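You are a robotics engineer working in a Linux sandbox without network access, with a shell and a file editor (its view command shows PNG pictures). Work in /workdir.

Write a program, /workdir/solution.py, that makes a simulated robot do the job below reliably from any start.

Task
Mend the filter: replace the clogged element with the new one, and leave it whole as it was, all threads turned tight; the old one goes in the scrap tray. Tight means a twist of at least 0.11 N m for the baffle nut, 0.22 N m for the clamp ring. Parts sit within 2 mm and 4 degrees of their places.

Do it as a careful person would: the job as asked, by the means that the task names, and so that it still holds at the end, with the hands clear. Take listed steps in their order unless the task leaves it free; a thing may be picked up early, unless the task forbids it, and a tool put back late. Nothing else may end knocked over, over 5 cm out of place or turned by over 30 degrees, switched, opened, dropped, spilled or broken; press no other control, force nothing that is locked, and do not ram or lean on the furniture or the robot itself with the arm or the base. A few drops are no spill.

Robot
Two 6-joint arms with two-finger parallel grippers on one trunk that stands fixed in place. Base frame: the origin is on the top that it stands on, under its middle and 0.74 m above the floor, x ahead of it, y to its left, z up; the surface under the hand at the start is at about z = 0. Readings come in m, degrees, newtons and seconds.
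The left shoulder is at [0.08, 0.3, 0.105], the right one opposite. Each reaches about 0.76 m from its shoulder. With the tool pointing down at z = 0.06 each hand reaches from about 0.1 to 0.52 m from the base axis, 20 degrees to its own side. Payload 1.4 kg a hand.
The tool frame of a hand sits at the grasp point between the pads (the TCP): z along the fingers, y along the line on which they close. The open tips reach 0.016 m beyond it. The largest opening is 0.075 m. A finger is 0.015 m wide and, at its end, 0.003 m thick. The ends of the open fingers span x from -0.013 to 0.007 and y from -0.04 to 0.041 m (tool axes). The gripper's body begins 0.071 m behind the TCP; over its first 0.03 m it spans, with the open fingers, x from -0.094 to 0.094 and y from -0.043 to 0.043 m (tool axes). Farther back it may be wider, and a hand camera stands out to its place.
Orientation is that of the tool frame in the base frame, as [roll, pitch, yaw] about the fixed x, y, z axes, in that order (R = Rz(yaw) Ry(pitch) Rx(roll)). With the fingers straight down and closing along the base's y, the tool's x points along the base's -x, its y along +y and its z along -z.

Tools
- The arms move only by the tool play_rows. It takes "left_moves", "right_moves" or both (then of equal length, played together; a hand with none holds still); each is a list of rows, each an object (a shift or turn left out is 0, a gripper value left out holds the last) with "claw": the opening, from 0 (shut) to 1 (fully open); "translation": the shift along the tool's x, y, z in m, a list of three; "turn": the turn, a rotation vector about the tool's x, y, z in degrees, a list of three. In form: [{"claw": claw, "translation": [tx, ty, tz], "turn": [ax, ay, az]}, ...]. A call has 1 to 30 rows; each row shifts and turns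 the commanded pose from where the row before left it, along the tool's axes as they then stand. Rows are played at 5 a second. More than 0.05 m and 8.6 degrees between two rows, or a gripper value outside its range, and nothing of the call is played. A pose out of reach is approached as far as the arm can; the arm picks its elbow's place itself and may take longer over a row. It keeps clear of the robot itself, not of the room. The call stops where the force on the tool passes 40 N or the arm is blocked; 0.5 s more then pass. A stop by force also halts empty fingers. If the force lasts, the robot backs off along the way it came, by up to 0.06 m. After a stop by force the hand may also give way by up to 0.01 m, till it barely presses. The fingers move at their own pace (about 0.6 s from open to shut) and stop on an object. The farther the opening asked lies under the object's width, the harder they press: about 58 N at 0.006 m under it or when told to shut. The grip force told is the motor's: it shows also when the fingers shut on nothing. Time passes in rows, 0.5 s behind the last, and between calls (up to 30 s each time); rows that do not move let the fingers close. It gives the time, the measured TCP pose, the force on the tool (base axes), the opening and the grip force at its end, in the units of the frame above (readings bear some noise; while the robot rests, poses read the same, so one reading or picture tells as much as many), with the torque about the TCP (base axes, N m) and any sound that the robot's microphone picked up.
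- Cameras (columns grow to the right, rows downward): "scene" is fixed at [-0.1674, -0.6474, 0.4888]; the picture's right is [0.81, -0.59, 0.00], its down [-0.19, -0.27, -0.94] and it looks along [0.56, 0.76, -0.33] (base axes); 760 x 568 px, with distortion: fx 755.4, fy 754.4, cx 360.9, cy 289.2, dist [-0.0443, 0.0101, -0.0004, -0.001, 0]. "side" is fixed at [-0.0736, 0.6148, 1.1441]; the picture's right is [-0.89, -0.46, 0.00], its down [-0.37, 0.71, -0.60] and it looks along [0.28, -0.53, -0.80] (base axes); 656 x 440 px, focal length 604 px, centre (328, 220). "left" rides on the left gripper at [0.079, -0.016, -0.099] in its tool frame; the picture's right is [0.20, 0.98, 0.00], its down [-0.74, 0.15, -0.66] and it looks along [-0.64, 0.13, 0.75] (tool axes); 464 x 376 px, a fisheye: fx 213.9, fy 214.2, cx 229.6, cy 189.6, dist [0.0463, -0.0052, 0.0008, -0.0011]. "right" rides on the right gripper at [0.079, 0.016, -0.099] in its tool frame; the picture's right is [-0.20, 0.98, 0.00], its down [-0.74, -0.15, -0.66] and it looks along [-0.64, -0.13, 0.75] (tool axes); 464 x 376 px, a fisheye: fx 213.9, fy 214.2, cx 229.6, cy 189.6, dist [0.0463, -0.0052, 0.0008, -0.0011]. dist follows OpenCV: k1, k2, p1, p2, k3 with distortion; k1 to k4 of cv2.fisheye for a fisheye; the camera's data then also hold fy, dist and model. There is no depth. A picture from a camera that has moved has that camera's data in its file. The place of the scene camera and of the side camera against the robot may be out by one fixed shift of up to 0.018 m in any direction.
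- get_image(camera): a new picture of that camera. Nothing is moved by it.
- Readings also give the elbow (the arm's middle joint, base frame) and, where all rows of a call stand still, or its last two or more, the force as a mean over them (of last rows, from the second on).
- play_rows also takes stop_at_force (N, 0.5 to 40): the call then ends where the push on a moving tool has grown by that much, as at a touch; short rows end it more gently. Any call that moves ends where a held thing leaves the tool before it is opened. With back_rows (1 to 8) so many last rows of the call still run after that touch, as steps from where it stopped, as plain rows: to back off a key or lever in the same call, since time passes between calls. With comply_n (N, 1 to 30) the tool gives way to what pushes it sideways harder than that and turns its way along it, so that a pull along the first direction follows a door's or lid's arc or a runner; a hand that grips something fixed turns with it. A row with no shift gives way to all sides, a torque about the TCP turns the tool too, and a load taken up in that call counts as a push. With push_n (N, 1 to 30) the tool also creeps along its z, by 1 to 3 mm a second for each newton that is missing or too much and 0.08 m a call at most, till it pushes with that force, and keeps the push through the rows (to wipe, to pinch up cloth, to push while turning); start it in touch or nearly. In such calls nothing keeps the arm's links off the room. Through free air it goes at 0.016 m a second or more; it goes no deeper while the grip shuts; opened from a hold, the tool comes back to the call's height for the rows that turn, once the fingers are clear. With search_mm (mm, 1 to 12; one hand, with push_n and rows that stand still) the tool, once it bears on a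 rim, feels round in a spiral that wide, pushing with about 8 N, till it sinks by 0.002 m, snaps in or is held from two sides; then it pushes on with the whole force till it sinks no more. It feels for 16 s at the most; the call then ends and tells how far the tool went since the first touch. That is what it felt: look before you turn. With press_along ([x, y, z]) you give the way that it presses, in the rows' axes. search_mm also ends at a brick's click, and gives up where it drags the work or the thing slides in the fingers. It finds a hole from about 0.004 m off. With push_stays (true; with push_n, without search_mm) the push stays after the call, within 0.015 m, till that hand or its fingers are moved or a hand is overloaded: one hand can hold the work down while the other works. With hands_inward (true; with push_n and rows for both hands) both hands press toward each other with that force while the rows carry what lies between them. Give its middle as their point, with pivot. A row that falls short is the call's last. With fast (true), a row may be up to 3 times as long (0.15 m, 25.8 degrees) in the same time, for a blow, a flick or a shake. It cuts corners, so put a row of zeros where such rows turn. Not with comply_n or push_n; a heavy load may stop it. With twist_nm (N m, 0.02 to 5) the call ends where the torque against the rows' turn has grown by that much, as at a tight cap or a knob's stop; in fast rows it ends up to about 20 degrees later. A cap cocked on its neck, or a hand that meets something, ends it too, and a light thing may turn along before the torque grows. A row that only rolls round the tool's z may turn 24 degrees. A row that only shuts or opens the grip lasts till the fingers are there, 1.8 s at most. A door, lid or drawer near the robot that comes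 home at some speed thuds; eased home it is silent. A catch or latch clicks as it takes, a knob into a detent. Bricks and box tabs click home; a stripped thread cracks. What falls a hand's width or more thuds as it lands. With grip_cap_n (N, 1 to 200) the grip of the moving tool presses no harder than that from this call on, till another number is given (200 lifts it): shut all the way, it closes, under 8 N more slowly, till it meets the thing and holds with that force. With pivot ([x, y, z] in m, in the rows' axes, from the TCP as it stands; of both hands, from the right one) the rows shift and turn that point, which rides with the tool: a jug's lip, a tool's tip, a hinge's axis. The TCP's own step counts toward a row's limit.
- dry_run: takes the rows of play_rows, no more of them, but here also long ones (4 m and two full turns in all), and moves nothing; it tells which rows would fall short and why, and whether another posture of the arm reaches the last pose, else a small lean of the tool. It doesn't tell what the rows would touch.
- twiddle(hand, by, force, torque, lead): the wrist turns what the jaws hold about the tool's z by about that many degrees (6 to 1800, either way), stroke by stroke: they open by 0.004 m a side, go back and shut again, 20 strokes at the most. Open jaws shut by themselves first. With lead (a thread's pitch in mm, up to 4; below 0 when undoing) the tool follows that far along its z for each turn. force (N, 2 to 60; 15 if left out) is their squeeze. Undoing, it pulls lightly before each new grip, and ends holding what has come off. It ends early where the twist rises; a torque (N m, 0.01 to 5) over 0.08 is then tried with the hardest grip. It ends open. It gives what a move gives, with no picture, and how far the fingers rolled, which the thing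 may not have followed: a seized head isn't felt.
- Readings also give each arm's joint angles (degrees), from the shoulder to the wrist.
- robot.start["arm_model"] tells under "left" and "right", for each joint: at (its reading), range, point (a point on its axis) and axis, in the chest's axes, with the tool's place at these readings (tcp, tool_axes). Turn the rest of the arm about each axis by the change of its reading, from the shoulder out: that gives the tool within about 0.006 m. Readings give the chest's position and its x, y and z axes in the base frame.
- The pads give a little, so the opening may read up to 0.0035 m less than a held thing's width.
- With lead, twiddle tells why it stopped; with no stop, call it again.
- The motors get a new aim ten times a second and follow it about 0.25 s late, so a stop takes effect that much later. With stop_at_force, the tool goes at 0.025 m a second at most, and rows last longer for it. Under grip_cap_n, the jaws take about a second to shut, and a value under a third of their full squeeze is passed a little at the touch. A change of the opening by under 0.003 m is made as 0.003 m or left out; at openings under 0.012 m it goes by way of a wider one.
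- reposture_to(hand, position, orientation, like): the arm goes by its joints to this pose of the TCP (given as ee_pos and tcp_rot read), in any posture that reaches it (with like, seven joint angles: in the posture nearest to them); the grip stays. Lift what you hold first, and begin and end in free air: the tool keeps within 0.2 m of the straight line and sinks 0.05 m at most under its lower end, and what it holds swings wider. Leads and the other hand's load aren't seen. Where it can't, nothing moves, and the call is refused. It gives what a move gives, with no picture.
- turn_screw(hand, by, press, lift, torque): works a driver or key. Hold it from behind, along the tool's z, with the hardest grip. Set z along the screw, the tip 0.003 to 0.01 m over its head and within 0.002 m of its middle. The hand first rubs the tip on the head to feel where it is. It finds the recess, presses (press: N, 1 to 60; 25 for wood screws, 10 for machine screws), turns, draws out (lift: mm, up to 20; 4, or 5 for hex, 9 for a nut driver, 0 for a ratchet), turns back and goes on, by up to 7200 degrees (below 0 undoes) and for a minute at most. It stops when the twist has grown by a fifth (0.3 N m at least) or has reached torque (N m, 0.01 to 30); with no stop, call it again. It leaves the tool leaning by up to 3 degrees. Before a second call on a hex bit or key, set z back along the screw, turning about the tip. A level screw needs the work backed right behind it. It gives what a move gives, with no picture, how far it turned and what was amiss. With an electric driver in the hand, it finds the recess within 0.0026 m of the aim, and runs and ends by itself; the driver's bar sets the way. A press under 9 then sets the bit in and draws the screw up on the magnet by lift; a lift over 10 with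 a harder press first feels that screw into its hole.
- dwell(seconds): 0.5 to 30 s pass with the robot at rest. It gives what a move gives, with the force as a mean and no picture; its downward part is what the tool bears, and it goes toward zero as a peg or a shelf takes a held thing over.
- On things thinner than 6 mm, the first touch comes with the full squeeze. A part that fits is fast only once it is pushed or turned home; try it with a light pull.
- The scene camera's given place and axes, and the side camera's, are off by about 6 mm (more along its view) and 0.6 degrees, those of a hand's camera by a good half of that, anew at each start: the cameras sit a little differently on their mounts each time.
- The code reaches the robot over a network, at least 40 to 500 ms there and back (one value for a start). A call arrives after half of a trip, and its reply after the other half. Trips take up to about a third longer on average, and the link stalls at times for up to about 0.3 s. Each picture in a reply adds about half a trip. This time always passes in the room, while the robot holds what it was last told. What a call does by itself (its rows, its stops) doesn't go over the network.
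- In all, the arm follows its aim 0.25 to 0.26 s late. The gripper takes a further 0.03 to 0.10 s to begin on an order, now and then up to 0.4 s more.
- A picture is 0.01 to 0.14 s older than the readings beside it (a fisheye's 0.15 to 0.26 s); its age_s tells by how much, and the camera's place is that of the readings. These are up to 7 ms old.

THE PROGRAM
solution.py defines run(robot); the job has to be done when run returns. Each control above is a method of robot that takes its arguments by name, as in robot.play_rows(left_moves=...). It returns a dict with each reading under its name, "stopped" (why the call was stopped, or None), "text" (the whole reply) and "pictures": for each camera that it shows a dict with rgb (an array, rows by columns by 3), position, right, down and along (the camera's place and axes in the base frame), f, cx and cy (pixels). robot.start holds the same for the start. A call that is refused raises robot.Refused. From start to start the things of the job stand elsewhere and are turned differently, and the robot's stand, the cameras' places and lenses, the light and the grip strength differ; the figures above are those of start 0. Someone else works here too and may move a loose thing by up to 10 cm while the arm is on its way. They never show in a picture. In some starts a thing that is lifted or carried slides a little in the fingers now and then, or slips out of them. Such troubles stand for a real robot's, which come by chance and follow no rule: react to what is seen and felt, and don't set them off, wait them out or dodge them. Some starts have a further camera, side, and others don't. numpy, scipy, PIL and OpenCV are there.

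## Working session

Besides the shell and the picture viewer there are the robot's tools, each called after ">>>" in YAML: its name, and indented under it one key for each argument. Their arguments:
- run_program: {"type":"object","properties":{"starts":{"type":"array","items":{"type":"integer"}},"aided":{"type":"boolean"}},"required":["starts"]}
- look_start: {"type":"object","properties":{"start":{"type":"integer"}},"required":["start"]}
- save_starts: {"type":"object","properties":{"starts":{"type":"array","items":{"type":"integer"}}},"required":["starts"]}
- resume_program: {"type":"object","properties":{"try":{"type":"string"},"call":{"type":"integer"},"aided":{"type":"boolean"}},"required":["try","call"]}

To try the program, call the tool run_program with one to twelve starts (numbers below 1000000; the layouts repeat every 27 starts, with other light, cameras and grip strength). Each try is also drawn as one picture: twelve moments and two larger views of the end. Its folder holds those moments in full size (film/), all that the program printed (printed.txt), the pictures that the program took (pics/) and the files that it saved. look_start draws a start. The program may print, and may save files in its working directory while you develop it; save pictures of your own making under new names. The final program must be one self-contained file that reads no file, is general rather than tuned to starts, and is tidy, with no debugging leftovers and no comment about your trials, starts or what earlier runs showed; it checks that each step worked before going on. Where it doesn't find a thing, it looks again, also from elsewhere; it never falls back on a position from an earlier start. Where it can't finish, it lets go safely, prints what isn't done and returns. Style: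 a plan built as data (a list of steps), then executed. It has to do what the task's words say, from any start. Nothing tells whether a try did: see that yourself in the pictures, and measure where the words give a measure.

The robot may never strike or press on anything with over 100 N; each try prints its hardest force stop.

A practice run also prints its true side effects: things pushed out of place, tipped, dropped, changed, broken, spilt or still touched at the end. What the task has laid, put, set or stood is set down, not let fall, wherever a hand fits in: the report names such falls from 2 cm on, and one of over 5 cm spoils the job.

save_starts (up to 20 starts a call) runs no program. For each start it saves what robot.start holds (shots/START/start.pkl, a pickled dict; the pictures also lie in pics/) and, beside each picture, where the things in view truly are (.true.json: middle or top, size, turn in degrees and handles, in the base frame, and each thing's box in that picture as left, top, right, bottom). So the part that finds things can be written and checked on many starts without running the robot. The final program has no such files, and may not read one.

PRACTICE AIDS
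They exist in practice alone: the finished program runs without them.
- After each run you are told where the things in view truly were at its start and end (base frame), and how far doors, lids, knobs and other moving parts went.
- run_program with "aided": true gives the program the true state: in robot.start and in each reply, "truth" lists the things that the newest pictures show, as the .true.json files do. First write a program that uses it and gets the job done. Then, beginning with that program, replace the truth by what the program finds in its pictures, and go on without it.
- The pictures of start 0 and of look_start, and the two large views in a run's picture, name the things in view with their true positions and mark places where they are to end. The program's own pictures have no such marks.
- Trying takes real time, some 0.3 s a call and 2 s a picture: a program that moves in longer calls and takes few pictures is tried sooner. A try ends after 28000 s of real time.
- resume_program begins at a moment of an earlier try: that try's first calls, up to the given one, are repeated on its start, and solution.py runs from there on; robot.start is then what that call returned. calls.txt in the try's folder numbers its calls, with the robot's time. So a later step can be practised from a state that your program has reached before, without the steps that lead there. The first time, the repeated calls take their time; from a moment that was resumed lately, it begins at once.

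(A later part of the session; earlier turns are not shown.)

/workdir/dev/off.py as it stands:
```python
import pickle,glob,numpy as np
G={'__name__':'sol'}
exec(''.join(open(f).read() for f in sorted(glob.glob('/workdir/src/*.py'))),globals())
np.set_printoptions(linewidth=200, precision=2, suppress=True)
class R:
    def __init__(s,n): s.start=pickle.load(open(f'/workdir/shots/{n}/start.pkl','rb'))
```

```bash
cd /workdir && sed -n 361,700p src/50_job.py; cat src/60_plan.py
```

```text
        """Get a part into a hand that can bring it to its goal, by way of the bench where need be. Returns the arm."""
        for _ in range(8):
            if self.holder(part):
                return self.holder(part)
            aim = goal if tilt_of(self.locate(part)) < UPRIGHT else lying_goal
            if not (aim and self.pick(part, [aim])):
                self.set_aside(part, min(goal.arms, key=lambda arm: norm(goal.point - arm.shoulder)))
        raise Trouble("the %s can't be taken up" % part.name)

    def refit(self, arm):
        """See how the part now sits in the fingers, in which it may have slid down."""
        view, hold, tool = self.look(arm), arm.hold, arm.pose()
        looks = IN_HANGING_RING if self.rides(hold.part, tool @ hold.frame) else hold.part.near
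        guesses = [(tool @ hold.frame).shifted(-slide * UP) for slide in np.arange(0, hold.part.slide + 0.013, 0.005)]
        seen, share = best_fit([view], looks, guesses, (2, 0.5, 2, 0, 3, 0), (8, 4, 2.5, 2), tool.R)
        if share > 0.55:
            arm.hold = hold_of(hold.part, tool, seen, abs(hold.tilt))
        return view

    def carry(self, arm, goal):
        """Bring the held part over its goal, with room for it to have slid if the arm reaches so high. Returns the roll."""
        roll = self.landing(arm, arm.hold, goal)
        heights = goal.over + np.array([1, 0.5, 0]) * arm.hold.part.slide
        if roll is None or not any(self.try_travel(arm, arm.hold.stance(arm, goal.point + z * UP, roll)) for z in heights):
            raise Trouble("the %s can't be brought to its place" % arm.hold.part.name)
        return roll

    def release(self, arm, point):
        hold, arm.hold = arm.hold, None
        frame = arm.pose() @ hold.frame
        self.bench.places[hold.part] = Frame(point, frame.R) if tilt_of(frame) > 45 else Frame(point)
        arm.claw(hold.opening)

    def lower(self, arm, tool):
        """Go down to this frame, or as far as the held part lets the hand."""
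        arm.line(tool.shifted(0.01 * UP), free=False)
        arm.line(tool, 0.003, free=False)
        if arm.pose().p[2] > tool.p[2] + 7 * MM:
            arm.relax()

    def set_down(self, arm, goal, roll):
        part, turned = arm.hold.part, arm.hold.tilt or abs(arm.hold.lean) > 38
        self.lower(arm, arm.hold.stance(arm, goal.point - 0.002 * UP, roll))
        self.release(arm, goal.point)
        arm.line(self.hover(part, self.bench.places[part], arm.pose()))
        if turned:
            del self.bench.places[part]
        else:
            self.confirm(arm, part)
        self.locate(part)

    def parkings(self, part, tilt, user):
        """Free places on the bench: first those that are near the filter and handy for the arm that is to use the part."""
        bench, goals = self.bench, []
        points = box(np.arange(0.06, 0.45, 0.015), np.arange(-0.57, 0.58, 0.015), [part.rests_at(tilt)])
        points = points[solids_on(Frame(bench.between_shoulders()), TRUNK_FOOT)[0].distance(points * [1, 1, 0]) > 0.095]
        room = np.min([solid.distance(points) for solid in bench.solids([part]) + bench.floors()], 0)
        for loose in (bench.tray, bench.places.get(NEW)):
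            if loose and not self.on_filter(loose.p) and part is not NEW:
                room = np.minimum(room, 0.55 * np.linalg.norm(points - loose.p, axis=1))
        unhandy = np.maximum(np.abs(np.linalg.norm((points - user.shoulder)[:, :2], axis=1) - 0.29) - 0.04, 0)
        merit = 6 * np.minimum(room, 0.1) - np.linalg.norm(points - bench.site.p, axis=1) - 12 * unhandy
        for k in np.argsort(-merit):
            if room[k] > 0.04 and all(norm((points[k] - other)[:2]) > 0.05 for other in [self.last_taken] + [goal.point for goal in goals]):
                goals.append(Goal(points[k], 0.045, self.arms, tilt))
        return goals[:40]

    def set_aside(self, part, user=None):
        """Put a part on a free place of the bench, as near to upright as a hand can turn it."""
        user = user or self.main
        for _ in range(4):
            if not self.holder(part):
                tilts = part.releases(tilt_of(self.locate(part)))
                if not any(self.pick(part, self.parkings(part, tilt, user)) for tilt in tilts):
                    del self.bench.places[part]
                    raise Trouble("no hand can get at the %s" % part.name)
        arm = self.holder(part)
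        goals = self.parkings(part, abs(arm.hold.tilt), user) if arm else []
        goal = next((goal for goal in goals if self.landing(arm, arm.hold, goal) is not None), None)
        if goal is None:
            raise Trouble("the %s can't be set aside" % part.name)
        roll = self.carry(arm, goal)
        self.refit(arm)
        self.set_down(arm, goal, roll)

    def in_tray(self, part):
        return not self.holder(part) and np.all(np.abs(self.bench.tray.local(self.locate(part).p)) < [0.055, 0.04, 0.03])

    def scrap(self, part):
        def goal(tilt):
            return Goal(self.bench.tray.p + (0.004 + part.rests_at(tilt)) * UP, 0.045, self.arms, tilt)

        for _ in range(4):
            if self.in_tray(part):
                return
            arm = self.take(part, goal(0), goal(90))
            aim = goal(abs(arm.hold.tilt))
            roll = self.carry(arm, aim)
            if self.note_tray(self.refit(arm), 0.25) <= 0.25:
                self.find_tray()
            elif norm(goal(aim.tilt).point - aim.point) < 0.012:
                self.set_down(arm, aim, roll)
        if not self.in_tray(part):
            raise Trouble("the %s isn't in the scrap tray" % part.name)

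    # Putting parts on the filter

    def feel(self, arm, z, roll):
        """Lower the held part to this height on the filter's axis, circling where it comes to rest above that."""
        hold, axis = arm.hold, self.bench.axis(z - 3 * MM)

        def down():
            return arm.pose().place(hold.middle)[2] < z + 2.2 * MM

        if arm.pose().place(hold.middle)[2] > z + 0.02:
            arm.line(hold.stance(arm, axis + 0.013 * UP, roll), 0.005, free=False)
        arm.line(hold.stance(arm, axis, roll), 0.003, free=False)
        for radius in (1.2, 2.2, 3.2, 4.2):
            if not down():
                circle = [axis + about_z(angle) @ [radius * MM, 0, 0] for angle in range(0, 361, 30)]
                arm.follow(arm.path_through([hold.stance(arm, point, roll) for point in circle + [axis]]), free=False)
        return down()

    def insert(self, part, goal):
        """Bring a part on to the filter's axis and down as far as it goes. Returns the arm and its roll."""
        arm = self.take(part, goal)
        roll = self.carry(arm, goal)
        for _ in range(3):
            self.refit(arm)
            arm.settle(arm.hold.stance(arm, self.bench.axis(part.clear), roll))
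            if all(self.feel(arm, z, roll) for z in part.stages):
                return arm, roll
            arm.line(arm.hold.stance(arm, self.bench.axis(part.clear), roll))
        raise Trouble("the %s doesn't go down into its place" % part.name)

    def sight(self, view, part, z):
        """The height of a part on the filter's axis near this one, or None if the view doesn't show it there."""
        guesses = [Frame(self.bench.axis(z + rise * MM)) for rise in (0, 5, -5)]
        seen, share = best_fit([view], part.near, guesses, (0.4, 0.4, 4, 0, 0, 0), (6, 4, 2.5, 2))
        return seen.p[2] if share > 0.55 else None

    def measure(self, arm, part, z):
        """Note the height of a part on the filter's axis, looking from higher up where need be. None if it isn't seen."""
        for _ in range(3):
            seen = self.sight(self.look(arm), part, z)
            if seen is not None:
                self.bench.places[part] = Frame(self.bench.axis(seen))
                return seen
            arm.follow(ladder(arm, arm.q, arm.pose().p[2] + 0.02))
        return None

    def mount(self, part):
        seat = part.stages[-1]
        arm, _ = self.insert(part, Goal(self.bench.axis(seat), part.clear - seat, self.arms))
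        self.release(arm, self.bench.axis(seat))
        arm.line(arm.pose().shifted(0.02 * UP))
        z = self.measure(arm, part, seat)
        if z is None or z > seat + 2.5 * MM:
            raise Trouble("the %s doesn't sit in its place" % part.name)

    def mount_ring(self):
        """The ring has come along with the bowl, unless the two have fallen apart."""
        if RING in self.bench.places or self.measure(self.active, RING, RING_THREAD.loose) is None:
            self.mount(RING)
        self.bench.places[RING] = Frame(self.bench.axis(RING_THREAD.loose))

    # Threads

    def height(self, part):
        return self.bench.places[part].p[2]

    def orbit(self, hold, rolls, heights, free=False):
        arm, count = self.main, int(abs(rolls[1] - rolls[0]) / 7) + 2
        marks = np.linspace((rolls[0], heights[0]), (rolls[1], heights[1]), count)[1:]
        arm.follow(arm.path_through([hold.stance(arm, self.bench.axis(z), roll) for roll, z in marks]), free)

    def sweep(self, thread):
        """The roll at which the hand comes to a threaded part, and the two ends of the strokes that it can reach."""
        arm = self.main
        low, way_in, high = np.sort(np.array(thread.rolls) * arm.inward)

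        def reaches(roll, rise):
            heights = thread.part.home, thread.loose + rise
            return all(arm.reach(thread.hold.stance(arm, self.bench.axis(z), roll)) is not None for z in heights)

        def last(rolls):
            passed = takewhile(lambda roll: reaches(roll, 0.01), rolls)
            return next((roll for roll in list(passed)[::-1] if reaches(roll, PULL + 3 * MM)), way_in)

        low, high = last(np.arange(way_in, low - 1, -5)), last(np.arange(way_in, high + 1, 5))
        if high - low < 25:
            raise Trouble("the hand has no room to turn the %s" % thread.part.name)
        return way_in, low, high

    def enter(self, thread, undoing):
        """Bring the open fingers round a threaded part, ready for a stroke. Returns the strokes' ends."""
        arm, z = self.main, self.height(thread.part)
        way_in, low, high = self.sweep(thread)
        self.travel(arm, thread.hold.stance(arm, self.bench.axis(z + 0.01), way_in), thread.part.opening)
        self.look(arm)
        self.orbit(thread.hold, (way_in, low if undoing else high), (z + 0.01, z), free=True)
        self.look(arm)
        arm.settle(thread.hold.stance(arm, self.bench.axis(z), low if undoing else high))
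        return low, high

    def stroke(self, thread, start, end, press=0.0, hold=None):
        before = self.height(thread.part)
        after = np.clip(before + thread.pitch * (end - start) / 360, thread.part.home, thread.loose)
        self.orbit(hold or thread.hold, (start, end), (before - press, after - press))
        self.bench.places[thread.part] = Frame(self.bench.axis(after))

    def swing_back(self, thread, start, end):
        self.main.claw(thread.part.opening)
        self.orbit(thread.hold, (start, end), [self.height(thread.part)] * 2, free=True)

    def comes_off(self):
        """Pull lightly on the gripped part, and lower it again. True if it came along."""
        arm = self.main
        before = arm.pose()
        arm.line(before.shifted(PULL * UP), free=False)
        off = arm.pose().p[2] - before.p[2] > PULL / 2 and arm.reply[arm.side + "_contact_force"][2] > -8
        arm.line(before, free=False)
        return off

    def undo(self, thread):
        arm, part = self.main, thread.part
        low, high = self.enter(thread, undoing=True)
        for count in range(int(540 * thread.turns / (high - low))):
            self.grip(arm, thread.hold, 25 if count or self.height(part) > thread.loose - thread.pitch else 40)
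            turning = count or self.height(part) < thread.loose
            if turning:
                self.stroke(thread, low, high)
            if self.height(part) > thread.loose - thread.pitch / 4 and self.comes_off():
                self.bench.places[part] = Frame(self.bench.axis(thread.loose))
                return self.lift(arm, part, self.bench.places.pop(part)) if part is NUT else arm.claw(part.opening)
            if turning:
                self.swing_back(thread, high, low)
        self.measure(arm, part, part.home)
        raise Trouble("the %s doesn't come off its thread" % part.name)

    def start_nut(self):
        thread = NUT_THREAD
        low, high = self.sweep(thread)[1:]
        goal = Goal(self.bench.axis(thread.loose), NUT.clear - thread.loose, [self.main], rolls=(high - 10, high - 25))
        arm, roll = self.insert(NUT, goal)
        hold, arm.hold = arm.hold, None
        self.bench.places[NUT] = Frame(goal.point)
        self.stroke(thread, roll, low + 10, 3 * MM, hold)
        off = self.comes_off()
        arm.claw(NUT.opening)
        if off:
            self.bench.places[NUT] = Frame(goal.point)
            raise Trouble("the baffle nut doesn't catch its thread")

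    def start_ring(self):
        thread = RING_THREAD
        low, high = self.enter(thread, undoing=False)
        for count in range(10):
            self.grip(self.main, thread.hold, 20)
            self.stroke(thread, high, low, 2 * MM)
            if count and not self.comes_off():
                return self.main.claw(RING.opening)
            if count:
                self.bench.places[RING] = Frame(self.bench.axis(thread.loose))
            self.swing_back(thread, low, high)
        raise Trouble("the clamp ring doesn't catch its thread")

    def tighten(self, thread):
        """Run a part down with a grip that slips before harm is done, then turn it on in steps till the twist is up."""
        arm, part = self.main, thread.part
        low, high = self.enter(thread, undoing=False)
        while (left := (self.height(part) - part.home) / thread.pitch * 360 - 40) > 15:
            end = max(low, high - left)
            self.grip(arm, thread.hold, 6)
            self.stroke(thread, high, end)
            self.swing_back(thread, end, high)
        idle = 0.25
        for _ in range(int(540 / (high - low))):
            self.grip(arm, thread.hold, 28)
            for roll in np.arange(high, low + thread.step - 1, -thread.step):
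                self.stroke(thread, roll, roll - thread.step)
                twist = arm.reply[arm.side + "_torque"][2]
                if twist > max(idle, 0.05) + thread.twist:
                    arm.claw(part.opening)
                    return arm.line(arm.pose().shifted(0.012 * UP))
                idle = min(idle, twist)
            self.swing_back(thread, roll - thread.step, high)
        raise Trouble("the %s doesn't come tight" % part.name)

    def check_seat(self, thread):
        part = thread.part
        z = self.measure(self.main, part, part.home)
        if z is None:
            raise Trouble("the %s isn't seen in its place" % part.name)
        if z > part.home + 2.5 * MM:
            self.tighten(thread)
            raise Trouble("the %s stood %.0f mm high" % (part.name, (z - part.home) / MM))

    # Trouble and the end

    def put_down(self, arm):
        """Lower the held part where it is till it rests on something, and let go of it."""
        hold, tool = arm.hold, arm.pose()
        bottom = (tool @ hold.frame).place(hold.part.points)[:, 2].min()
        for depth in np.linspace(0, bottom + 2 * MM, int(bottom / 0.008) + 2)[1:]:
            arm.line(tool.shifted(-depth * UP), 0.004, free=False)
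            if arm.pose().p[2] > tool.p[2] - depth + 6 * MM:
                break
        arm.relax()
        arm.hold = None
        arm.claw(hold.opening)

    def recover(self):
        """Get the hands free and up, setting down what they hold."""
        for arm in self.arms:
            try:
                if arm.hold:
                    self.set_aside(arm.hold.part)
            except (Trouble, self.robot.Refused):
                if arm.hold:
                    self.put_down(arm)
            if arm.reply[arm.side + "_finger_force"] > 2:
                arm.claw(arm.opening + 0.02)
            arm.follow(self.bench.way_up(arm, arm.q, arm.opening, 0.14))

    def withdraw(self):
        for arm in self.arms:
            self.rest(arm)


PLAN = [
    ("draw the hands back", Job.draw_back),
    ("find the filter, the scrap tray and the new element", Job.survey),
    ("undo the clamp ring", Job.undo, RING_THREAD),
    ("set the bowl and the ring aside", Job.set_aside, BOWL),
    ("undo the baffle nut", Job.undo, NUT_THREAD),
    ("set the baffle nut aside", Job.set_aside, NUT),
    ("put the clogged element in the scrap tray", Job.scrap, OLD),
    ("put the new element on the stem", Job.mount, NEW),
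    ("start the baffle nut on its thread", Job.start_nut),
    ("tighten the baffle nut", Job.tighten, NUT_THREAD),
    ("see that the baffle nut is down", Job.check_seat, NUT_THREAD),
    ("put the bowl back", Job.mount, BOWL),
    ("have the clamp ring round the bowl", Job.mount_ring),
    ("start the clamp ring on its thread", Job.start_ring),
    ("tighten the clamp ring", Job.tighten, RING_THREAD),
    ("see that the clamp ring is down", Job.check_seat, RING_THREAD),
    ("take the hands clear", Job.withdraw),
]
ATTEMPTS = 6


def perform(job, words, action, *things):
    """Carry out one step, going on from what is then found if it meets trouble."""
    for attempt in range(ATTEMPTS):
        try:
            if attempt:
                job.recover()
            action(job, *things)
            return True
        except (Trouble, job.robot.Refused) as trouble:
            print("Trying to %s: %s." % (words, trouble))
    return False


def run(robot):
    job = Job(robot)
    for number, step in enumerate(PLAN):
        if not perform(job, *step):
            perform(job, "let go", Job.recover)
            perform(job, *PLAN[-1])
            print("Not done: %s." % "; ".join(words for words, *_ in PLAN[number:-1] or PLAN[-1:]))
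            return
    print("The filter is mended.")
```

```bash
cd /workdir && cat dev/main.py dev/dbg.py dev/log.sh mk.sh
```

```text
import time, traceback
TRUTH = {}
NAMES = {RING: 'clamp ring', BOWL: 'filter bowl', NUT: 'baffle nut', OLD: 'clogged element', NEW: 'new element'}
def _image(self, **kw):
    self.n += 1
    r = self._r.get_image(**kw); TRUTH.clear(); TRUTH.update({t['name']: t for t in r.get('truth', [])}); return r
Counted.get_image = _image
def true_of(job, part):
    t = TRUTH.get(NAMES[part])
    if t is None or getattr(job, 'F', None) is None: return None
    return job.bench.site.place(np.array(t['centre']) - job.F), t['tilt'], t['yaw']
def brief(x):
    if isinstance(x, (Part,)): return x.name
    if isinstance(x, Thread): return x.part.name
    if isinstance(x, Arm): return x.side
    if isinstance(x, Frame): return str((x.p * 1e3).round(1)) + (' tilt %.0f@%.0f' % (tilt_of(x), bearing(x.R[:, 2])) if tilt_of(x) > 3 else '')
    if isinstance(x, Goal): return 'goal' + str((x.point * 1e3).round(0)) + (' tilt %d' % x.tilt if x.tilt else '')
    if isinstance(x, (float, np.floating)): return '%.4g' % x
    if isinstance(x, tuple): return '(' + ' '.join(brief(y) for y in x) + ')'
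    if isinstance(x, (View, Hold, list)): return '.'
    return str(x)
def traced(name, after=None, args=True):
    f = getattr(Job, name)
    def g(job, *a, **k):
        r = f(job, *a, **k)
        extra = after(job, r, *a) if after else ''
        if extra is not None: print(f'  [{job.robot.n}]', name, *map(brief, a if args else ()), '->', brief(r), extra)
        return r
    setattr(Job, name, g)
_look = Job.look
def _keeping(job, arm):
    n = len(arm.fixes); v = _look(job, arm)
    keep(arm, v, f'{arm.robot.n}:' + sys._getframe(1).f_code.co_name + '<' + sys._getframe(2).f_code.co_name)
    SHOTS[-1].update(truth={NAMES[p]: true_of(job, p) for p in NAMES} if job.bench.site else {}, fixed=len(arm.fixes) > n,
                     hold=arm.hold and (arm.hold.part.name, arm.hold.middle.copy(), arm.hold.lean + arm.hold.tilt))
    return v
Job.look = _keeping
SHARE = [0]
_fl = best_fit
def best_fit(*a):
    r = _fl(*a); SHARE[0] = r[1]; return r
def _err(job, frame, part):
    t = true_of(job, part)
    return ('' if t is None else f'err {(frame.p - t[0]) * 1e3}' if frame else f'true {t[0] * 1e3}') + (f' true tilt {t[1]}' if t and t[1] > 2 else '') + f' share {SHARE[0]:.2f}' + ('' if SHOTS[-1]['fixed'] else ' nofix')
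def _held(job, r, arm, *a):
    h = arm.hold; t = true_of(job, h.part)
    return f'hold {(h.middle * 1e3).round(1)} lean {h.lean:.1f} share {SHARE[0]:.2f}' + ('' if t is None else f' true {(arm.pose().local(t[0]) * 1e3).round(1)} tilt {t[1]}')
traced('trace', lambda job, r, view, part, *a: part.name + ' ' + _err(job, r, part), False)
traced('measure', lambda job, r, arm, part, z: _err(job, job.bench.places.get(part), part))
_fp = find_pose
def find_pose(*a):
    r = _fp(*a); SHARE[0] = r[1]; return r
traced('examine', lambda job, r, p, near: f'{(near[:2] * 1e3).round()} {p.name} {brief(job.bench.places.get(p))} {_err(job, job.bench.places.get(p), p)}', False)
traced('put_down')
traced('refit', _held)
traced('approach', lambda job, r, *a: f'for tilt {a[2][0].tilt}' + (f' lean {r[2].lean:.0f} w {r[2].width * 1e3:.0f} q {r[0].q.round(0)}' if r else ''))
traced('carry'); traced('note_tray', lambda job, r, *a: brief(job.bench.tray) if r > .2 and job.active.hold else None)
_off = Job.comes_off
def _pull(job):
    n = len(open('log.txt').readlines()); r = _off(job); L = open('log.txt').readlines()
    z = [float(l.split('p=[')[1].split(']')[0].split(',')[2]) for l in L[n - 1:n + 1]]
    print(f'  [{job.robot.n}] pull {r} rise {(z[1] - z[0]) * 1e3:.1f} f', L[n].split('f=')[1].split(']')[0]); return r
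Job.comes_off = _pull
traced('feel', lambda job, r, arm, z, roll: f'at {(job.bench.site.local(arm.pose().place(arm.hold.middle)) * 1e3).round(1)}')
TQ = []
traced('stroke', lambda job, r, th, a, b, *k: TQ.append(job.main.reply[job.main.side + '_torque'][2]) if abs(a - b) < 9 else None)
traced('tighten', lambda job, r, *a: (str(TQ), TQ.clear())[0])
NUMBER = [0]
_go = Job.go
def _dropping_go(job, arm, goal, opening):
    # development only: let the held part fall part of the way along a carry, in motion
    if arm.hold and NUMBER[0] in DROPS and goal is not None and (path := job.bench.route(arm, goal, opening)):
        share = DROPS.pop(NUMBER[0]) or RNG[0].uniform(0.2, 0.9)
        rows = [row for row, _ in arm.rows(arm.lead(path)[0])]
        k = int(share * len(rows)); rows = rows[:k + 3]; rows[k]['claw'] = 1.0
        hold, arm.hold = arm.hold, None
        for i in range(0, len(rows), 30): arm.read(job.robot.play_rows(**{arm.side + '_moves': rows[i:i + 30]}))
        print('  TEST DROP at', (arm.pose().place(hold.middle) - job.bench.site.p) * 1e3, 'share %.2f' % share)
        arm.aim_known = False
        raise Dropped('test drop of the ' + hold.part.name)
    return _go(job, arm, goal, opening)
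RNG = []
Job.go = _dropping_go
_recover = Job.recover
def _noting_recover(job):
    ckpt(job.robot, 'trouble%d' % job.robot.n, (job, NUMBER[0])); return _recover(job)
Job.recover = _noting_recover
def run(robot):
    first, said = 0, []
    if RESUME:
        robot, (job, first) = restore(robot, '/workdir/runs/' + RESUME)
        if 'trouble' in RESUME: _recover(job)
    else:
        robot = Counted(robot); job = Job(robot)
        T = {t['name']: t for t in robot.start.get('truth', [])}
        job.F = np.array(T['clamp ring']['centre']) * [1, 1, 0] if 'clamp ring' in T else None
    RNG.append(np.random.default_rng(int(abs(sum(robot.start['right_ee_pos'])) * 1e4) + SPIN))
    global print
    def print(*a, **k):
        if str(a[0]).startswith(('Trying', 'DONE', 'NOT')): said.append(' '.join(map(str, a)).replace('Trying to ', '')[:110])
        sys.stdout.write(' '.join(map(str, a)) + '\n')
    try:
        for number in range(first, min(LAST, len(PLAN))):
            step = PLAN[number]; NUMBER[0] = number
            ckpt(robot, str(number), (job, number))
            print(f'STEP {number} [{robot.n}] t={max(a.reply["time_s"] for a in job.arms)} cpu={time.process_time():.0f}', step[0])
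            if not perform(job, *step):
                print('NOT DONE', step[0]); break
        else: print('DONE', robot.n)
    except Exception: traceback.print_exc(file=sys.stdout); said.append('EXCEPTION')
    sys.stdout.write(' ' * 2700 + '>> ' + ' / '.join([x for x in said if 'test drop' not in x][:3] + said[3:][-1:]) + '\n')
    save(site=job.bench.site and (job.bench.site.p, job.bench.site.R))
RESUME, LAST, DROPS, SPIN = None, 9, {5: 0, 6: 0, 7: 0, 8: 0}, 1
import pickle
np.set_printoptions(linewidth=200, precision=2, suppress=True)
SHOTS = []
def truth(robot, cam):
    r = robot.get_image(camera=cam)
    return {t['name']: t for t in r.get('truth', [])}
def show(a, tag, goal=None):
    P = a.pose(); r = a.reply
    e = '' if goal is None else f' err={(P.p-goal.p)*1e3} rot={turn_of(P.R@goal.R.T)}'
    lag = '' if a.command is None else f' lag={a.command-a.motors}'
    print(f"{tag} t={r['time_s']} p={P.p*1e3}{e}{lag} f={r[a.side+'_contact_force']} tq={r[a.side+'_torque']} o={a.opening} g={r[a.side+'_finger_force']} {r['stopped'] or ''}", *[f'{k}:{v}' for k, v in r.items() if 'sound' in k or 'hear' in k])
def keep(a, view, tag):
    v = view; t = a.pose()
    SHOTS.append(dict(tag=tag, side=a.side, tool=(t.p, t.R), q=a.q, opening=a.opening, view=dict(rgb=v.rgb.clip(0, 255).astype(np.uint8) if len(SHOTS) < 200 else None, position=v.t, right=v.R[:, 0], down=v.R[:, 1], along=v.R[:, 2], f=v.focal[0], fy=v.focal[1], cx=v.centre[0], cy=v.centre[1], dist=v.k)))
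def save(**k):
    pickle.dump((SHOTS[:200], k), open('shots.pkl', 'wb'))
class Counted:
    def __init__(self, robot, n=0): self._r, self.n, self.start = robot, n, robot.start
    def __getattr__(self, k):
        if k == 'Refused': return self._r.Refused
        f = getattr(self._r, k)
        def g(**kw):
            self.n += 1
            r = f(**kw)
            if k == 'play_rows':
                s = 'left' if 'left_moves' in kw else 'right'
                extra = {x: y for x, y in r.items() if 'sound' in x or 'hear' in x or 'micro' in x}
                open('log.txt', 'a').write(f"{self.n} t={r['time_s']} {s[0]} {sys._getframe(2).f_code.co_name}<{sys._getframe(3).f_code.co_name} n={len(kw[s + '_moves'])} p={r[s + '_ee_pos']} o={r[s + '_opening']} g={r[s + '_finger_force']} f={r[s + '_contact_force']} tq={r[s + '_torque']} {r['stopped'] or ''} {extra or ''}\n")
                if extra or r['stopped']: print(f'  [{self.n}] !!', r['stopped'], extra, 'o', r[s + '_opening'])
            return r
        return g
import io, sys, types
class _P(pickle.Pickler):
    def persistent_id(self, o):
        if isinstance(o, Counted): return 'robot'
        if isinstance(o, type) and globals().get(o.__name__) is o and o.__module__ == Frame.__module__: return 'cls:' + o.__name__
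        if isinstance(o, (Part, Thread)): return 'cls:' + [k for k, v in globals().items() if v is o][0]
        if isinstance(o, dict) and 'pictures' in o and 'text' in o: return ('reply', {k: v for k, v in o.items() if k != 'pictures'})
def ckpt(robot, name, state):
    b = io.BytesIO(); _P(b).dump((robot.n, state)); open(f'ck_{name}.pkl', 'wb').write(b.getvalue())

def restore(robot, path):
    robot = Counted(robot)
    class U(pickle.Unpickler):
        def persistent_load(self, i):
            if isinstance(i, tuple): return i[1]
            return robot if i == 'robot' else globals()[i[4:]]
    robot.n, state = U(open(path, 'rb')).load()
    return robot, state
# usage: dev/log.sh 028_start2 [from-step] [lines]
grep -a -v '^ *$\|pull\|note_tray\|>> ' /workdir/runs/$1/printed.txt | sed -n "/^STEP ${2:-5} /,\$p" | sed 's/clogged element/OLD/g;s/new element/NEW/g;s/baffle nut/NUT/g;s/clamp ring/RING/g;s/  */ /g;s/\[ /[/g;s/ \]/]/g;s/Trying to [^:]*:/!!/' | cut -c1-170 | head -${3:-60}
#!/bin/bash
cd /workdir; cat src/*.py "$@" > solution.py; python3 -m py_compile solution.py && wc -l solution.py
```

```bash
cd /workdir && bash dev/log.sh 031_start3 5 90
```

```text
STEP 5 [262] t=548.7 cpu=11 set the NUT aside
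 [263] !! None {'heard': 'thud'} o 0.0749
 TEST DROP at [96.73 -177.37 130.01] share 0.48
!! test drop of the NUT.
 [278] examine -> True [347. -160.] NUT [335.5 -147. 10.5] err [0.08 -2.95 2.48] share 2.00 nofix
 [282] approach NUT [335.5 -147. 10.5] . -> (right [335.5 -147. 21.5] tilt 176@6 .) for tilt 0 lean 4 w 31 q [24. 15. 104. 54. 89. 18.]
 [284] trace -> [333.6 -145.1 10.2] NUT err [-1.76 -1.11 2.19] share 0.53
 [287] trace -> None NUT true [335.37 -144.04 8.] share 0.57
 [292] carry right goal[360. -255. 8.] -> 0 
 [294] refit right -> . hold [-1. 0. 12.5] lean 5.5 share 0.97 true [-1.8 2.7 13.4] tilt 0
 [300] trace -> [359.6 -254.8 7.2] NUT err [0.26 -1.74 -0.8] share 0.88 nofix
STEP 6 [300] t=624.0 cpu=29 put the OLD in the scrap tray
 [307] approach OLD [249.4 16. 72.] . -> (left [249.4 16. 82.] tilt 165@-55 .) for tilt 0 lean 15 w 28 q [56. 15. 88. 63. 89. 0.]
 TEST DROP at [-53.03 137.24 162.09] share 0.42
!! test drop of the OLD.
 [347] examine -> True [196. 153.] OLD [385.6 112.8 15.4] tilt 90@87 err [1.22 2.8 1.38] true tilt 90 share 2.05 nofix
 [351] approach OLD [385.6 112.8 15.4] tilt 90@87 . -> (left [383.5 112.9 19.9] tilt 155@-3 .) for tilt 90 lean 15 w 36 q [33. 17. 102. 40. 100. 27.]
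 [353] trace -> [386.2 111.9 15.5] tilt 90@87 OLD err [1.85 1.96 1.47] true tilt 90 share 0.99 nofix
 [356] trace -> [384.7 109.7 13.5] tilt 90@86 OLD err [0.38 -0.26 -0.49] true tilt 90 share 0.76
 [361] carry left goal[173. 193. 18.] tilt 90 -> 30 
 [363] refit left -> . hold [1.2 -0. 5.3] lean 15.0 share 0.99 true [-1.8 -2. 8.7] tilt 90
 [381] examine -> True [173. 192.] OLD [160.9 191.6 17.8] tilt 90@76 err [-1.5 1.64 -0.18] true tilt 90 share 2.31
STEP 7 [381] t=759.8 cpu=44 put the NEW on the stem
 [388] approach NEW [133.7 -43. 18.4] . -> (right [133.7 -43. 28.4] tilt 165@72 .) for tilt 0 lean 15 w 28 q [72. -7. 124. 46. 88. 1.]
 [390] trace -> [132.9 -43.1 19.] NEW err [-1.47 -1.08 1.03] share 1.00
 [394] trace -> [132.4 -43.3 19.1] NEW err [-1.92 -1.3 1.11] share 1.00
 [399] !! None {'heard': 'thud'} o 0.0749
 TEST DROP at [-90.73 -40.49 153.71] share 0.54
!! test drop of the NEW.
 [428] examine -> True [159. -25.] NEW [107.5 -40.6 14.] tilt 90@2 err [-1.82 -0.59 0.03] true tilt 90 share 2.29
 [436] approach NEW [107.5 -40.6 14.] tilt 90@2 . -> (left [101.8 -40.8 22.2] tilt 145@2 .) for tilt 10 lean -45 w 28 q [90. 21. 97. 65. 123. 93.]
 [438] trace -> [103.7 -40.2 15.5] tilt 90@2 NEW err [-5.71 -0.2 1.5] true tilt 90 share 0.96
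 [441] trace -> [103.1 -40.3 15.3] tilt 90@2 NEW err [-6.29 -0.28 1.35] true tilt 90 share 0.97
!! the NEW can't be brought to its place.
 [449] put_down left -> None 
 [467] examine -> True [97. -41.] NEW [107.5 -35.5 13.8] tilt 90@-178 err [-0.86 -0.44 -0.19] true tilt 90 share 2.30
 [474] approach NEW [107.5 -35.5 13.8] tilt 90@-178 . -> (left [96.5 -35.9 22.5] tilt 150@2 .) for tilt 10 lean -50 w 28 q [88. 18. 98. 64. 118. 91.]
 [476] trace -> [104.3 -35. 14.6] tilt 90@-178 NEW err [-4.09 0.03 0.57] true tilt 90 share 0.97
 [480] trace -> [102.9 -35.7 15.4] tilt 90@-178 NEW err [-5.51 -0.69 1.39] true tilt 90 share 0.97 nofix
!! the NEW can't be brought to its place.
 [490] put_down left -> None 
 [507] examine -> True [92. -37.] NEW [106.5 -34.4 13.] tilt 90@-178 err [-0.83 -0.32 -1.03] true tilt 90 share 2.26
 [515] approach NEW [106.5 -34.4 13.] tilt 90@-178 . -> (left [95.5 -34.7 21.6] tilt 150@2 .) for tilt 10 lean -50 w 28 q [88. 18. 98. 64. 118. 91.]
 [517] trace -> [102.7 -34.4 14.1] tilt 90@-179 NEW err [-4.64 -0.41 0.08] true tilt 90 share 0.92
 [521] trace -> [101.4 -34.4 14.3] tilt 90@-179 NEW err [-5.96 -0.39 0.27] true tilt 90 share 0.96
!! the NEW can't be brought to its place.
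 [532] put_down left -> None 
 [550] examine -> True [91. -34.] NEW [105.2 -30.8 13.9] tilt 90@-178 err [-1.2 -0.75 -0.06] true tilt 90 share 2.30
 [550] approach NEW [105.2 -30.8 13.9] tilt 90@-178 . -> None for tilt 10
 [555] approach NEW [105.2 -30.8 13.9] tilt 90@-178 . -> (right [109.4 -30.6 23.] tilt 155@-178 .) for tilt 20 lean -45 w 28 q [71. 3. 116. 67. 65. -112.]
 [557] trace -> [102.5 -30.6 14.7] tilt 90@-178 NEW err [-3.88 -0.57 0.69] true tilt 90 share 0.97 nofix
 [561] trace -> [103.9 -30.3 15.8] tilt 90@-178 NEW err [-2.51 -0.22 1.81] true tilt 90 share 0.99 nofix
 [568] carry right goal[300. -360. 22.] tilt 20 -> -90 
 [570] refit right -> . hold [0.2 0. 8.6] lean -44.1 share 1.00 true [1.2 -2.5 12.8] tilt 159
 [588] examine -> True [300. -367.] NEW [295.4 -370.5 18.7] err [1.08 -3.46 0.68] true tilt 180 share 2.04 nofix
 [592] approach NEW [295.4 -370.5 18.7] . -> (right [295.4 -370.5 28.7] tilt 165@-20 .) for tilt 0 lean 15 w 28 q [-20. -8. 124. 46. 87. -1.]
 [594] trace -> [295. -371. 19.] NEW err [0.63 -3.94 1.01] true tilt 180 share 1.00 nofix
 [598] trace -> [295. -370.1 19.8] NEW err [0.6 -3.06 1.81] true tilt 180 share 0.99 nofix
 [603] carry right goal[249. 16. 72.] -> -90 
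 [605] refit right -> . hold [1.5 0. 9.3] lean 13.9 share 1.00 true [0.4 0.4 10.2] tilt 180
 [610] feel right 0.113 -90 -> True at [0.3 -0.5 105.9]
 [612] feel right 0.072 -90 -> True at [-0.7 -0.5 72.4]
 [617] measure right NEW 0.072 -> 0.07207 share 0.93
STEP 8 [617] t=1316.3 cpu=176 start the NUT on its thread
 [622] approach NUT [359.6 -254.8 7.2] . -> (right [359.6 -254.8 18.2] tilt 176@-64 .) for tilt 0 lean 4 w 31 q [-1. 11. 110. 54. 91. 64.]
 [624] trace -> [361.3 -255.6 7.1] NUT share 0.91 nofix
 [627] trace -> [360.7 -255.6 6.7] NUT share 0.83 nofix
 [632] !! None {'heard': 'thud'} o 0.0746
 TEST DROP at [13.99 -22.02 132.41] share 0.87
!! test drop of the NUT.
 [662] examine -> True [263. -5.] NUT [275.9 -56.2 12.1] share 2.00
 [667] approach NUT [275.9 -56.2 12.1] . -> (right [275.9 -56.2 23.1] tilt 176@-24 .) for tilt 0 lean 4 w 31 q [40. 13. 106. 56. 91. 64.]
 [669] trace -> [275.9 -56.3 11.6] NUT share 0.73
 [672] trace -> [275.9 -56.4 11.4] NUT share 0.63
 [677] carry right goal[249. 16. 104.] -> 90 
 [679] refit right -> . hold [2.5 0. 8.8] lean 5.0 share 0.99
 [682] feel right 0.1035 90 -> True at [-0.5 -0.3 104.2]
DONE 686
```

```bash
cd /workdir && bash dev/log.sh 031_start10 5 90
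```

```text
STEP 5 [259] t=546.8 cpu=11 set the NUT aside
 [260] !! None {'heard': 'thud'} o 0.075
 TEST DROP at [175.4 -323.6 132.19] share 0.72
!! test drop of the NUT.
 [276] examine -> True [377. -315.] NUT [357.8 -314.1 7.6] tilt 180@-59 err [-0.89 -3.15 -0.38] true tilt 180 share 1.98 nofix
 [276] approach NUT [357.8 -314.1 7.6] tilt 180@-59 . -> None for tilt 10
 [276] approach NUT [357.8 -314.1 7.6] tilt 180@-59 . -> None for tilt 20
 [276] approach NUT [357.8 -314.1 7.6] tilt 180@-59 . -> None for tilt 35
 [276] approach NUT [357.8 -314.1 7.6] tilt 180@-59 . -> None for tilt 90
 [280] approach NUT [357.8 -314.1 7.6] tilt 180@-59 . -> (right [360.3 -318.4 16.3] tilt 150@120 .) for tilt 102 lean 48 w 31 q [-20. 35. 87. 79. 70. 36.]
 [282] trace -> [357.5 -313.5 7.4] tilt 180@-52 NUT err [-1.13 -2.57 -0.64] true tilt 180 share 1.00 nofix
 [285] trace -> [357.7 -313.3 7.] tilt 180@-56 NUT err [-0.99 -2.38 -0.95] true tilt 180 share 1.00 nofix
 [294] carry right goal[315. -345. 17.] tilt 102 -> 0 
 [296] refit right -> . hold [-3.4 -0. 14.9] lean 49.4 share 0.90 true [-2.6 3.7 14.5] tilt 101
 [314] examine -> True [302. -342.] NUT [312.3 -345. 17.] tilt 90@169 err [-1.35 -4.04 1.04] true tilt 90 share 1.71 nofix
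STEP 6 [314] t=656.0 cpu=43 put the OLD in the scrap tray
 [321] approach OLD [200.7 8.1 72.] . -> (left [200.7 8.1 82.] tilt 165@-67 .) for tilt 0 lean 15 w 28 q [67. 8. 95. 56. 91. -2.]
 [333] !! None {'heard': 'thud, thud'} o 0.075
 TEST DROP at [105.54 154.6 149.15] share 0.54
!! test drop of the OLD.
 [361] examine -> True [306. 163.] OLD [351.9 140.2 18.9] tilt 90@-155 err [1.22 2.07 0.87] true tilt 90 share 2.01 nofix
STEP 7 [361] t=748.7 cpu=51 put the NEW on the stem
 [367] approach NEW [297.3 -21.1 18.] . -> (right [297.3 -21.1 28.] tilt 165@49 .) for tilt 0 lean 15 w 28 q [49. 16. 98. 48. 88. -1.]
 [369] trace -> [296.9 -21.9 17.5] NEW err [0.2 -1.02 -0.47] share 1.00
 [373] trace -> [297. -21.9 17.3] NEW err [0.37 -0.98 -0.75] share 1.00
 TEST DROP at [98.06 -29.99 146.91] share 0.47
!! test drop of the NEW.
 [408] examine -> True [299. -23.] NEW [383.6 -163.6 13.3] tilt 90@53 err [0.9 -2.7 -0.69] true tilt 90 share 2.10 nofix
 [408] approach NEW [383.6 -163.6 13.3] tilt 90@53 . -> None for tilt 10
 [408] approach NEW [383.6 -163.6 13.3] tilt 90@53 . -> None for tilt 20
 [413] approach NEW [383.6 -163.6 13.3] tilt 90@53 . -> (right [380.9 -161.5 22.7] tilt 160@-37 .) for tilt 90 lean 15 w 36 q [38. 11. 114. 48. 108. -106.]
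 [415] trace -> [384.5 -163. 13.7] tilt 90@53 NEW err [1.8 -2.03 -0.3] true tilt 90 share 1.00 nofix
 [418] trace -> [384.7 -162.9 14.3] tilt 90@53 NEW err [2. -1.96 0.29] true tilt 90 share 0.99 nofix
 [428] carry right goal[210. 135. 14.] tilt 90 -> 0 
 [430] refit right -> . hold [-1.7 0. 10.3] lean 15.0 share 0.87 true [-3.1 0.8 11.9] tilt 90
 [451] examine -> True [210. 130.] NEW [212.8 136.6 13.9] tilt 90@-20 err [0.13 0.54 -0.06] true tilt 90 share 2.33
 [455] approach NEW [212.8 136.6 13.9] tilt 90@-20 . -> (left [206.2 139. 21.] tilt 135@-20 .) for tilt 10 lean -35 w 28 q [70. -37. 150. 27. 123. 38.]
 [457] trace -> [211.4 137.8 14.8] tilt 90@-20 NEW err [-1.31 1.72 0.81] true tilt 90 share 0.91
 [460] trace -> [210.8 140.7 14.6] tilt 90@-13 NEW err [-1.88 4.58 0.56] true tilt 90 share 0.78
 [469] carry left goal[330. 345. 20.] tilt 10 -> 60 
 [471] refit left -> . hold [2.4 -0. 5.1] lean -34.0 share 1.00 true [1.8 -4.2 7.] tilt 11
 [489] examine -> True [333. 349.] NEW [337.8 350.7 18.6] err [0.12 2.62 0.64] share 1.91 nofix
 [493] approach NEW [337.8 350.7 18.6] . -> (left [337.8 350.7 28.6] tilt 165@8 .) for tilt 0 lean 15 w 28 q [-8. -4. 120. 43. 90. -3.]
 [495] trace -> [335.5 350.2 17.7] NEW err [-2.18 2.17 -0.28] share 1.00 nofix
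 [498] trace -> [335.9 350.1 16.7] NEW err [-1.79 2.05 -1.29] share 1.00 nofix
 [506] carry left goal[201. 8. 72.] -> 0 
 [508] refit left -> . hold [3. -0. 10.1] lean 15.2 share 1.00 true [2.4 -0.7 10.3] tilt 1
 [513] feel left 0.113 0 -> True at [-0. 0.5 107.6]
 [515] feel left 0.072 0 -> True at [-0.7 1.5 71.4]
 [520] measure left NEW 0.072 -> 0.07165 err [0. -1. -0.35] share 0.97
STEP 8 [520] t=1039.2 cpu=76 start the NUT on its thread
 [528] approach NUT [312.3 -345. 17.] tilt 90@169 . -> (right [308.8 -344.3 20.6] tilt 135@-11 .) for tilt 10 lean -35 w 31 q [-11. -36. 152. 16. 88. -1.]
 [530] trace -> None NUT true [313.67 -340.92 16.] true tilt 90 share 0.73 nofix
 [543] examine -> True [309. -343.] NUT [312.4 -344.8 16.1] tilt 90@170 err [-1.26 -3.9 0.14] true tilt 90 share 1.68 nofix
 [548] approach NUT [312.4 -344.8 16.1] tilt 90@170 . -> (right [308.9 -344.2 19.7] tilt 135@-10 .) for tilt 10 lean -35 w 31 q [-12. -36. 152. 15. 87. -2.]
 [550] trace -> None NUT true [313.67 -340.92 16.] true tilt 90 share 0.76 nofix
 [563] examine -> True [308. -346.] NUT [313.3 -344.6 17.6] tilt 90@-11 err [-0.32 -3.67 1.65] true tilt 90 share 1.80 nofix
 [563] approach NUT [313.3 -344.6 17.6] tilt 90@-11 . -> None for tilt 10
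 [568] approach NUT [313.3 -344.6 17.6] tilt 90@-11 . -> (right [315.4 -345. 22.2] tilt 155@169 .) for tilt 20 lean 45 w 31 q [-11. 31. 87. 85. 88. -1.]
 [570] trace -> [312.9 -343.7 17.5] tilt 90@-13 NUT err [-0.72 -2.74 1.53] true tilt 90 share 0.65 nofix
 [573] trace -> [312.5 -344.1 17.5] tilt 90@-11 NUT err [-1.12 -3.19 1.46] true tilt 90 share 0.73 nofix
 TEST DROP at [131.87 -156.37 99.18] share 0.65
!! test drop of the NUT.
 [606] examine -> True [330. -148.] NUT [380.8 -158.8 7.6] tilt 180@-41 err [0.18 -2.88 -0.43] true tilt 180 share 1.97 nofix
 [606] approach NUT [380.8 -158.8 7.6] tilt 180@-41 . -> None for tilt 10
 [606] approach NUT [380.8 -158.8 7.6] tilt 180@-41 . -> None for tilt 20
 [606] approach NUT [380.8 -158.8 7.6] tilt 180@-41 . -> None for tilt 35
 [606] approach NUT [380.8 -158.8 7.6] tilt 180@-41 . -> None for tilt 90
 [611] approach NUT [380.8 -158.8 7.6] tilt 180@-41 . -> (right [377. -155.6 16.2] tilt 150@-40 .) for tilt 102 lean 48 w 31 q [44. 14. 119. 42. 118. -99.]
 [613] trace -> [382.7 -159.3 7.6] tilt 180@-40 NUT err [2.08 -3.42 -0.39] true tilt 180 share 1.00 nofix
 [617] trace -> [382. -157.4 7.1] tilt 180@-41 NUT err [1.37 -1.5 -0.88] true tilt 180 share 0.99 nofix
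 [625] carry right goal[315. -105. 17.] tilt 102 -> -30 
 [627] refit right -> . hold [-0.9 0. 10.2] lean 49.6 share 0.81 true [-2.6 1. 9.9] tilt 101
 [645] examine -> False [306. -106.] NUT None true [313.67 -104.92 16.] true tilt 90 share 1.45 nofix
 [714] examine -> True [22. -20.] NUT [314.7 -106.3 15.4] tilt 90@-176 err [1.01 -1.33 -0.63] true tilt 90 share 1.53 nofix
 [718] approach NUT [314.7 -106.3 15.4] tilt 90@-176 . -> (right [307.6 -106.8 22.4] tilt 135@4 .) for tilt 10 lean -35 w 31 q [48. -12. 137. 16. 118. 33.]
 [720] trace -> None NUT true [313.67 -104.92 16.] true tilt 90 share 0.73
 [734] examine -> True [307. -106.] NUT [313.4 -105.9 15.4] tilt 90@-172 err [-0.26 -0.95 -0.61] true tilt 90 share 1.58 nofix
 [738] approach NUT [313.4 -105.9 15.4] tilt 90@-172 . -> (right [306.4 -106.8 22.5] tilt 135@8 .) for tilt 10 lean -35 w 31 q [47. -14. 139. 14. 115. 29.]
 [740] trace -> None NUT true [313.67 -104.92 16.] true tilt 90 share 0.70
 [754] examine -> True [307. -106.] NUT [313.4 -105.7 15.] tilt 90@7 err [-0.27 -0.82 -1.05] true tilt 90 share 1.56 nofix
 [754] approach NUT [313.4 -105.7 15.] tilt 90@7 . -> None for tilt 10
 [754] approach NUT [313.4 -105.7 15.] tilt 90@7 . -> None for tilt 20
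 [754] approach NUT [313.4 -105.7 15.] tilt 90@7 . -> None for tilt 35
 [758] approach NUT [313.4 -105.7 15.] tilt 90@7 . -> (right [313.3 -105.3 19.9] tilt 175@-83 .) for tilt 90 lean 15 w 15 q [45. 19. 98. 64. 93. -53.]
 [760] trace -> [315.1 -104.8 15.4] tilt 90@9 NUT err [1.4 0.13 -0.65] true tilt 90 share 0.67
 [763] trace -> [314.8 -104.5 15.] tilt 90@1 NUT err [1.14 0.47 -0.99] true tilt 90 share 0.63
 [772] carry right goal[375. -315. 16.] tilt 90 -> 0 
 [774] refit right -> . hold [-3.9 -0. 8.7] lean 15.0 share 0.73 true [0.6 2.4 3.] tilt 90
 [792] examine -> True [367. -314.] NUT [345.9 -313.9 13.2] err [0.25 -4.01 -2.83] true tilt 90 share 1.51 nofix
```

```bash
cd /workdir && ls runs/031_start3 | head -30; cat dev/ck.py; cat dev/drydrop.py; cat dryall.sh
```

```text
calls.txt
ck_0.pkl
ck_1.pkl
ck_2.pkl
ck_3.pkl
ck_4.pkl
ck_5.pkl
ck_6.pkl
ck_7.pkl
ck_8.pkl
ck_trouble263.pkl
ck_trouble319.pkl
ck_trouble399.pkl
ck_trouble444.pkl
ck_trouble484.pkl
ck_trouble527.pkl
ck_trouble632.pkl
film
film.png
log.txt
pics
printed.txt
shots.pkl
solution.py
exec(open('/workdir/dev/off.py').read())
def unpack(path):
    class U(pickle.Unpickler):
        def persistent_load(self, i):
            if isinstance(i, tuple): return i[1]
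            return None if i == 'robot' else globals()[i[4:]]
    return U(open('/workdir/runs/'+path, 'rb')).load()
import sys; A=sys.argv[1:]; sys.argv=sys.argv[:1]
exec(open('/workdir/dev/dryplan.py').read())
import io,contextlib,copy
TRUE={}
_rel=Job.release
def rel(s,arm,point):
    part,f=arm.hold.part,arm.pose()@arm.hold.frame; _rel(s,arm,point); t=tilt_of(f)
    t=min((0,90,180),key=lambda x:abs(x-t)); t=0 if t==180 and part in(OLD,NEW) else t
    TRUE[part]=Frame([*point[:2],part.rests_at(t) if point[2]<.05 else point[2]],about_z(bearing(f.R[:,2]))@turn([0,t,0])); print(' @',(point[:2]*1e3).round().astype(int),end='')
Job.release=rel
Job.seek=lambda s,part,near:s.bench.places.__setitem__(part,TRUE[part])
part=globals()[A[0]]; rng=np.random.default_rng(int(A[1])); ok=0; N=int(A[2])
step={OLD:6,NEW:7,NUT:8,BOWL:11}[part]
for k in range(N):
    n=int(rng.integers(27)); t0=time.time()
    with contextlib.redirect_stdout(io.StringIO()):
        job=setup(n); b=job.bench
        for w,action,*th in PLAN[2:step]: action(job,*th)
    src=b.places.pop(part).p; dst=b.tray.p if part is OLD else b.site.p
    tilt=rng.choice([90,180]) if part is NUT else 90
    while True:
        p=src+(dst-src)*rng.uniform()+rng.normal(0,.045,3); d=about_z(rng.uniform(0,360))@[1,0,0]
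        Q=about_z(rng.uniform(0,360))@turn([0,tilt,0])
        def free(p):
            f=Frame([*p[:2],part.rests_at(tilt)+(3*MM if b.floors()[0].distance(np.r_[p[:2],0])<0.001 else 0)],Q)
            return f if min(s.distance(f.place(part.points)).min() for s in b.things([part]))>0 else None
        if free(p): break
    for _ in range(int(rng.exponential(.04)/.002)):   # rolls on till it meets something
        if free(p+.002*Q[:,1]): p=p+.002*Q[:,1]
    TRUE[part]=f=free(p); out=io.StringIO(); res='ok'
    with contextlib.redirect_stdout(out):
        try: PLAN[step][1](job,*PLAN[step][2:]); job.withdraw()
        except Trouble as t: res='FAIL '+str(t)
    ok+=res=='ok'
    if res!='ok' or len(A)>3: print(n,(f.p[:2]*1e3).round(),'site',(b.site.local(f.p)[:2]*1e3).round(),f't{tilt}@{bearing(Q[:,2]):.0f}',out.getvalue()[:150],res,'%.0fs'%(time.time()-t0),flush=True)
print(A[0],ok,'of',N)
cd /workdir; (python3 dev/dryplan.py 0 1 2 3 4 5 6 7 8 9 10 11 12 13 > /tmp/a.txt 2>&1 &  python3 dev/dryplan.py 14 15 16 17 18 19 20 21 22 23 24 25 26 > /tmp/b.txt 2>&1; wait); cat /tmp/a.txt /tmp/b.txt
```

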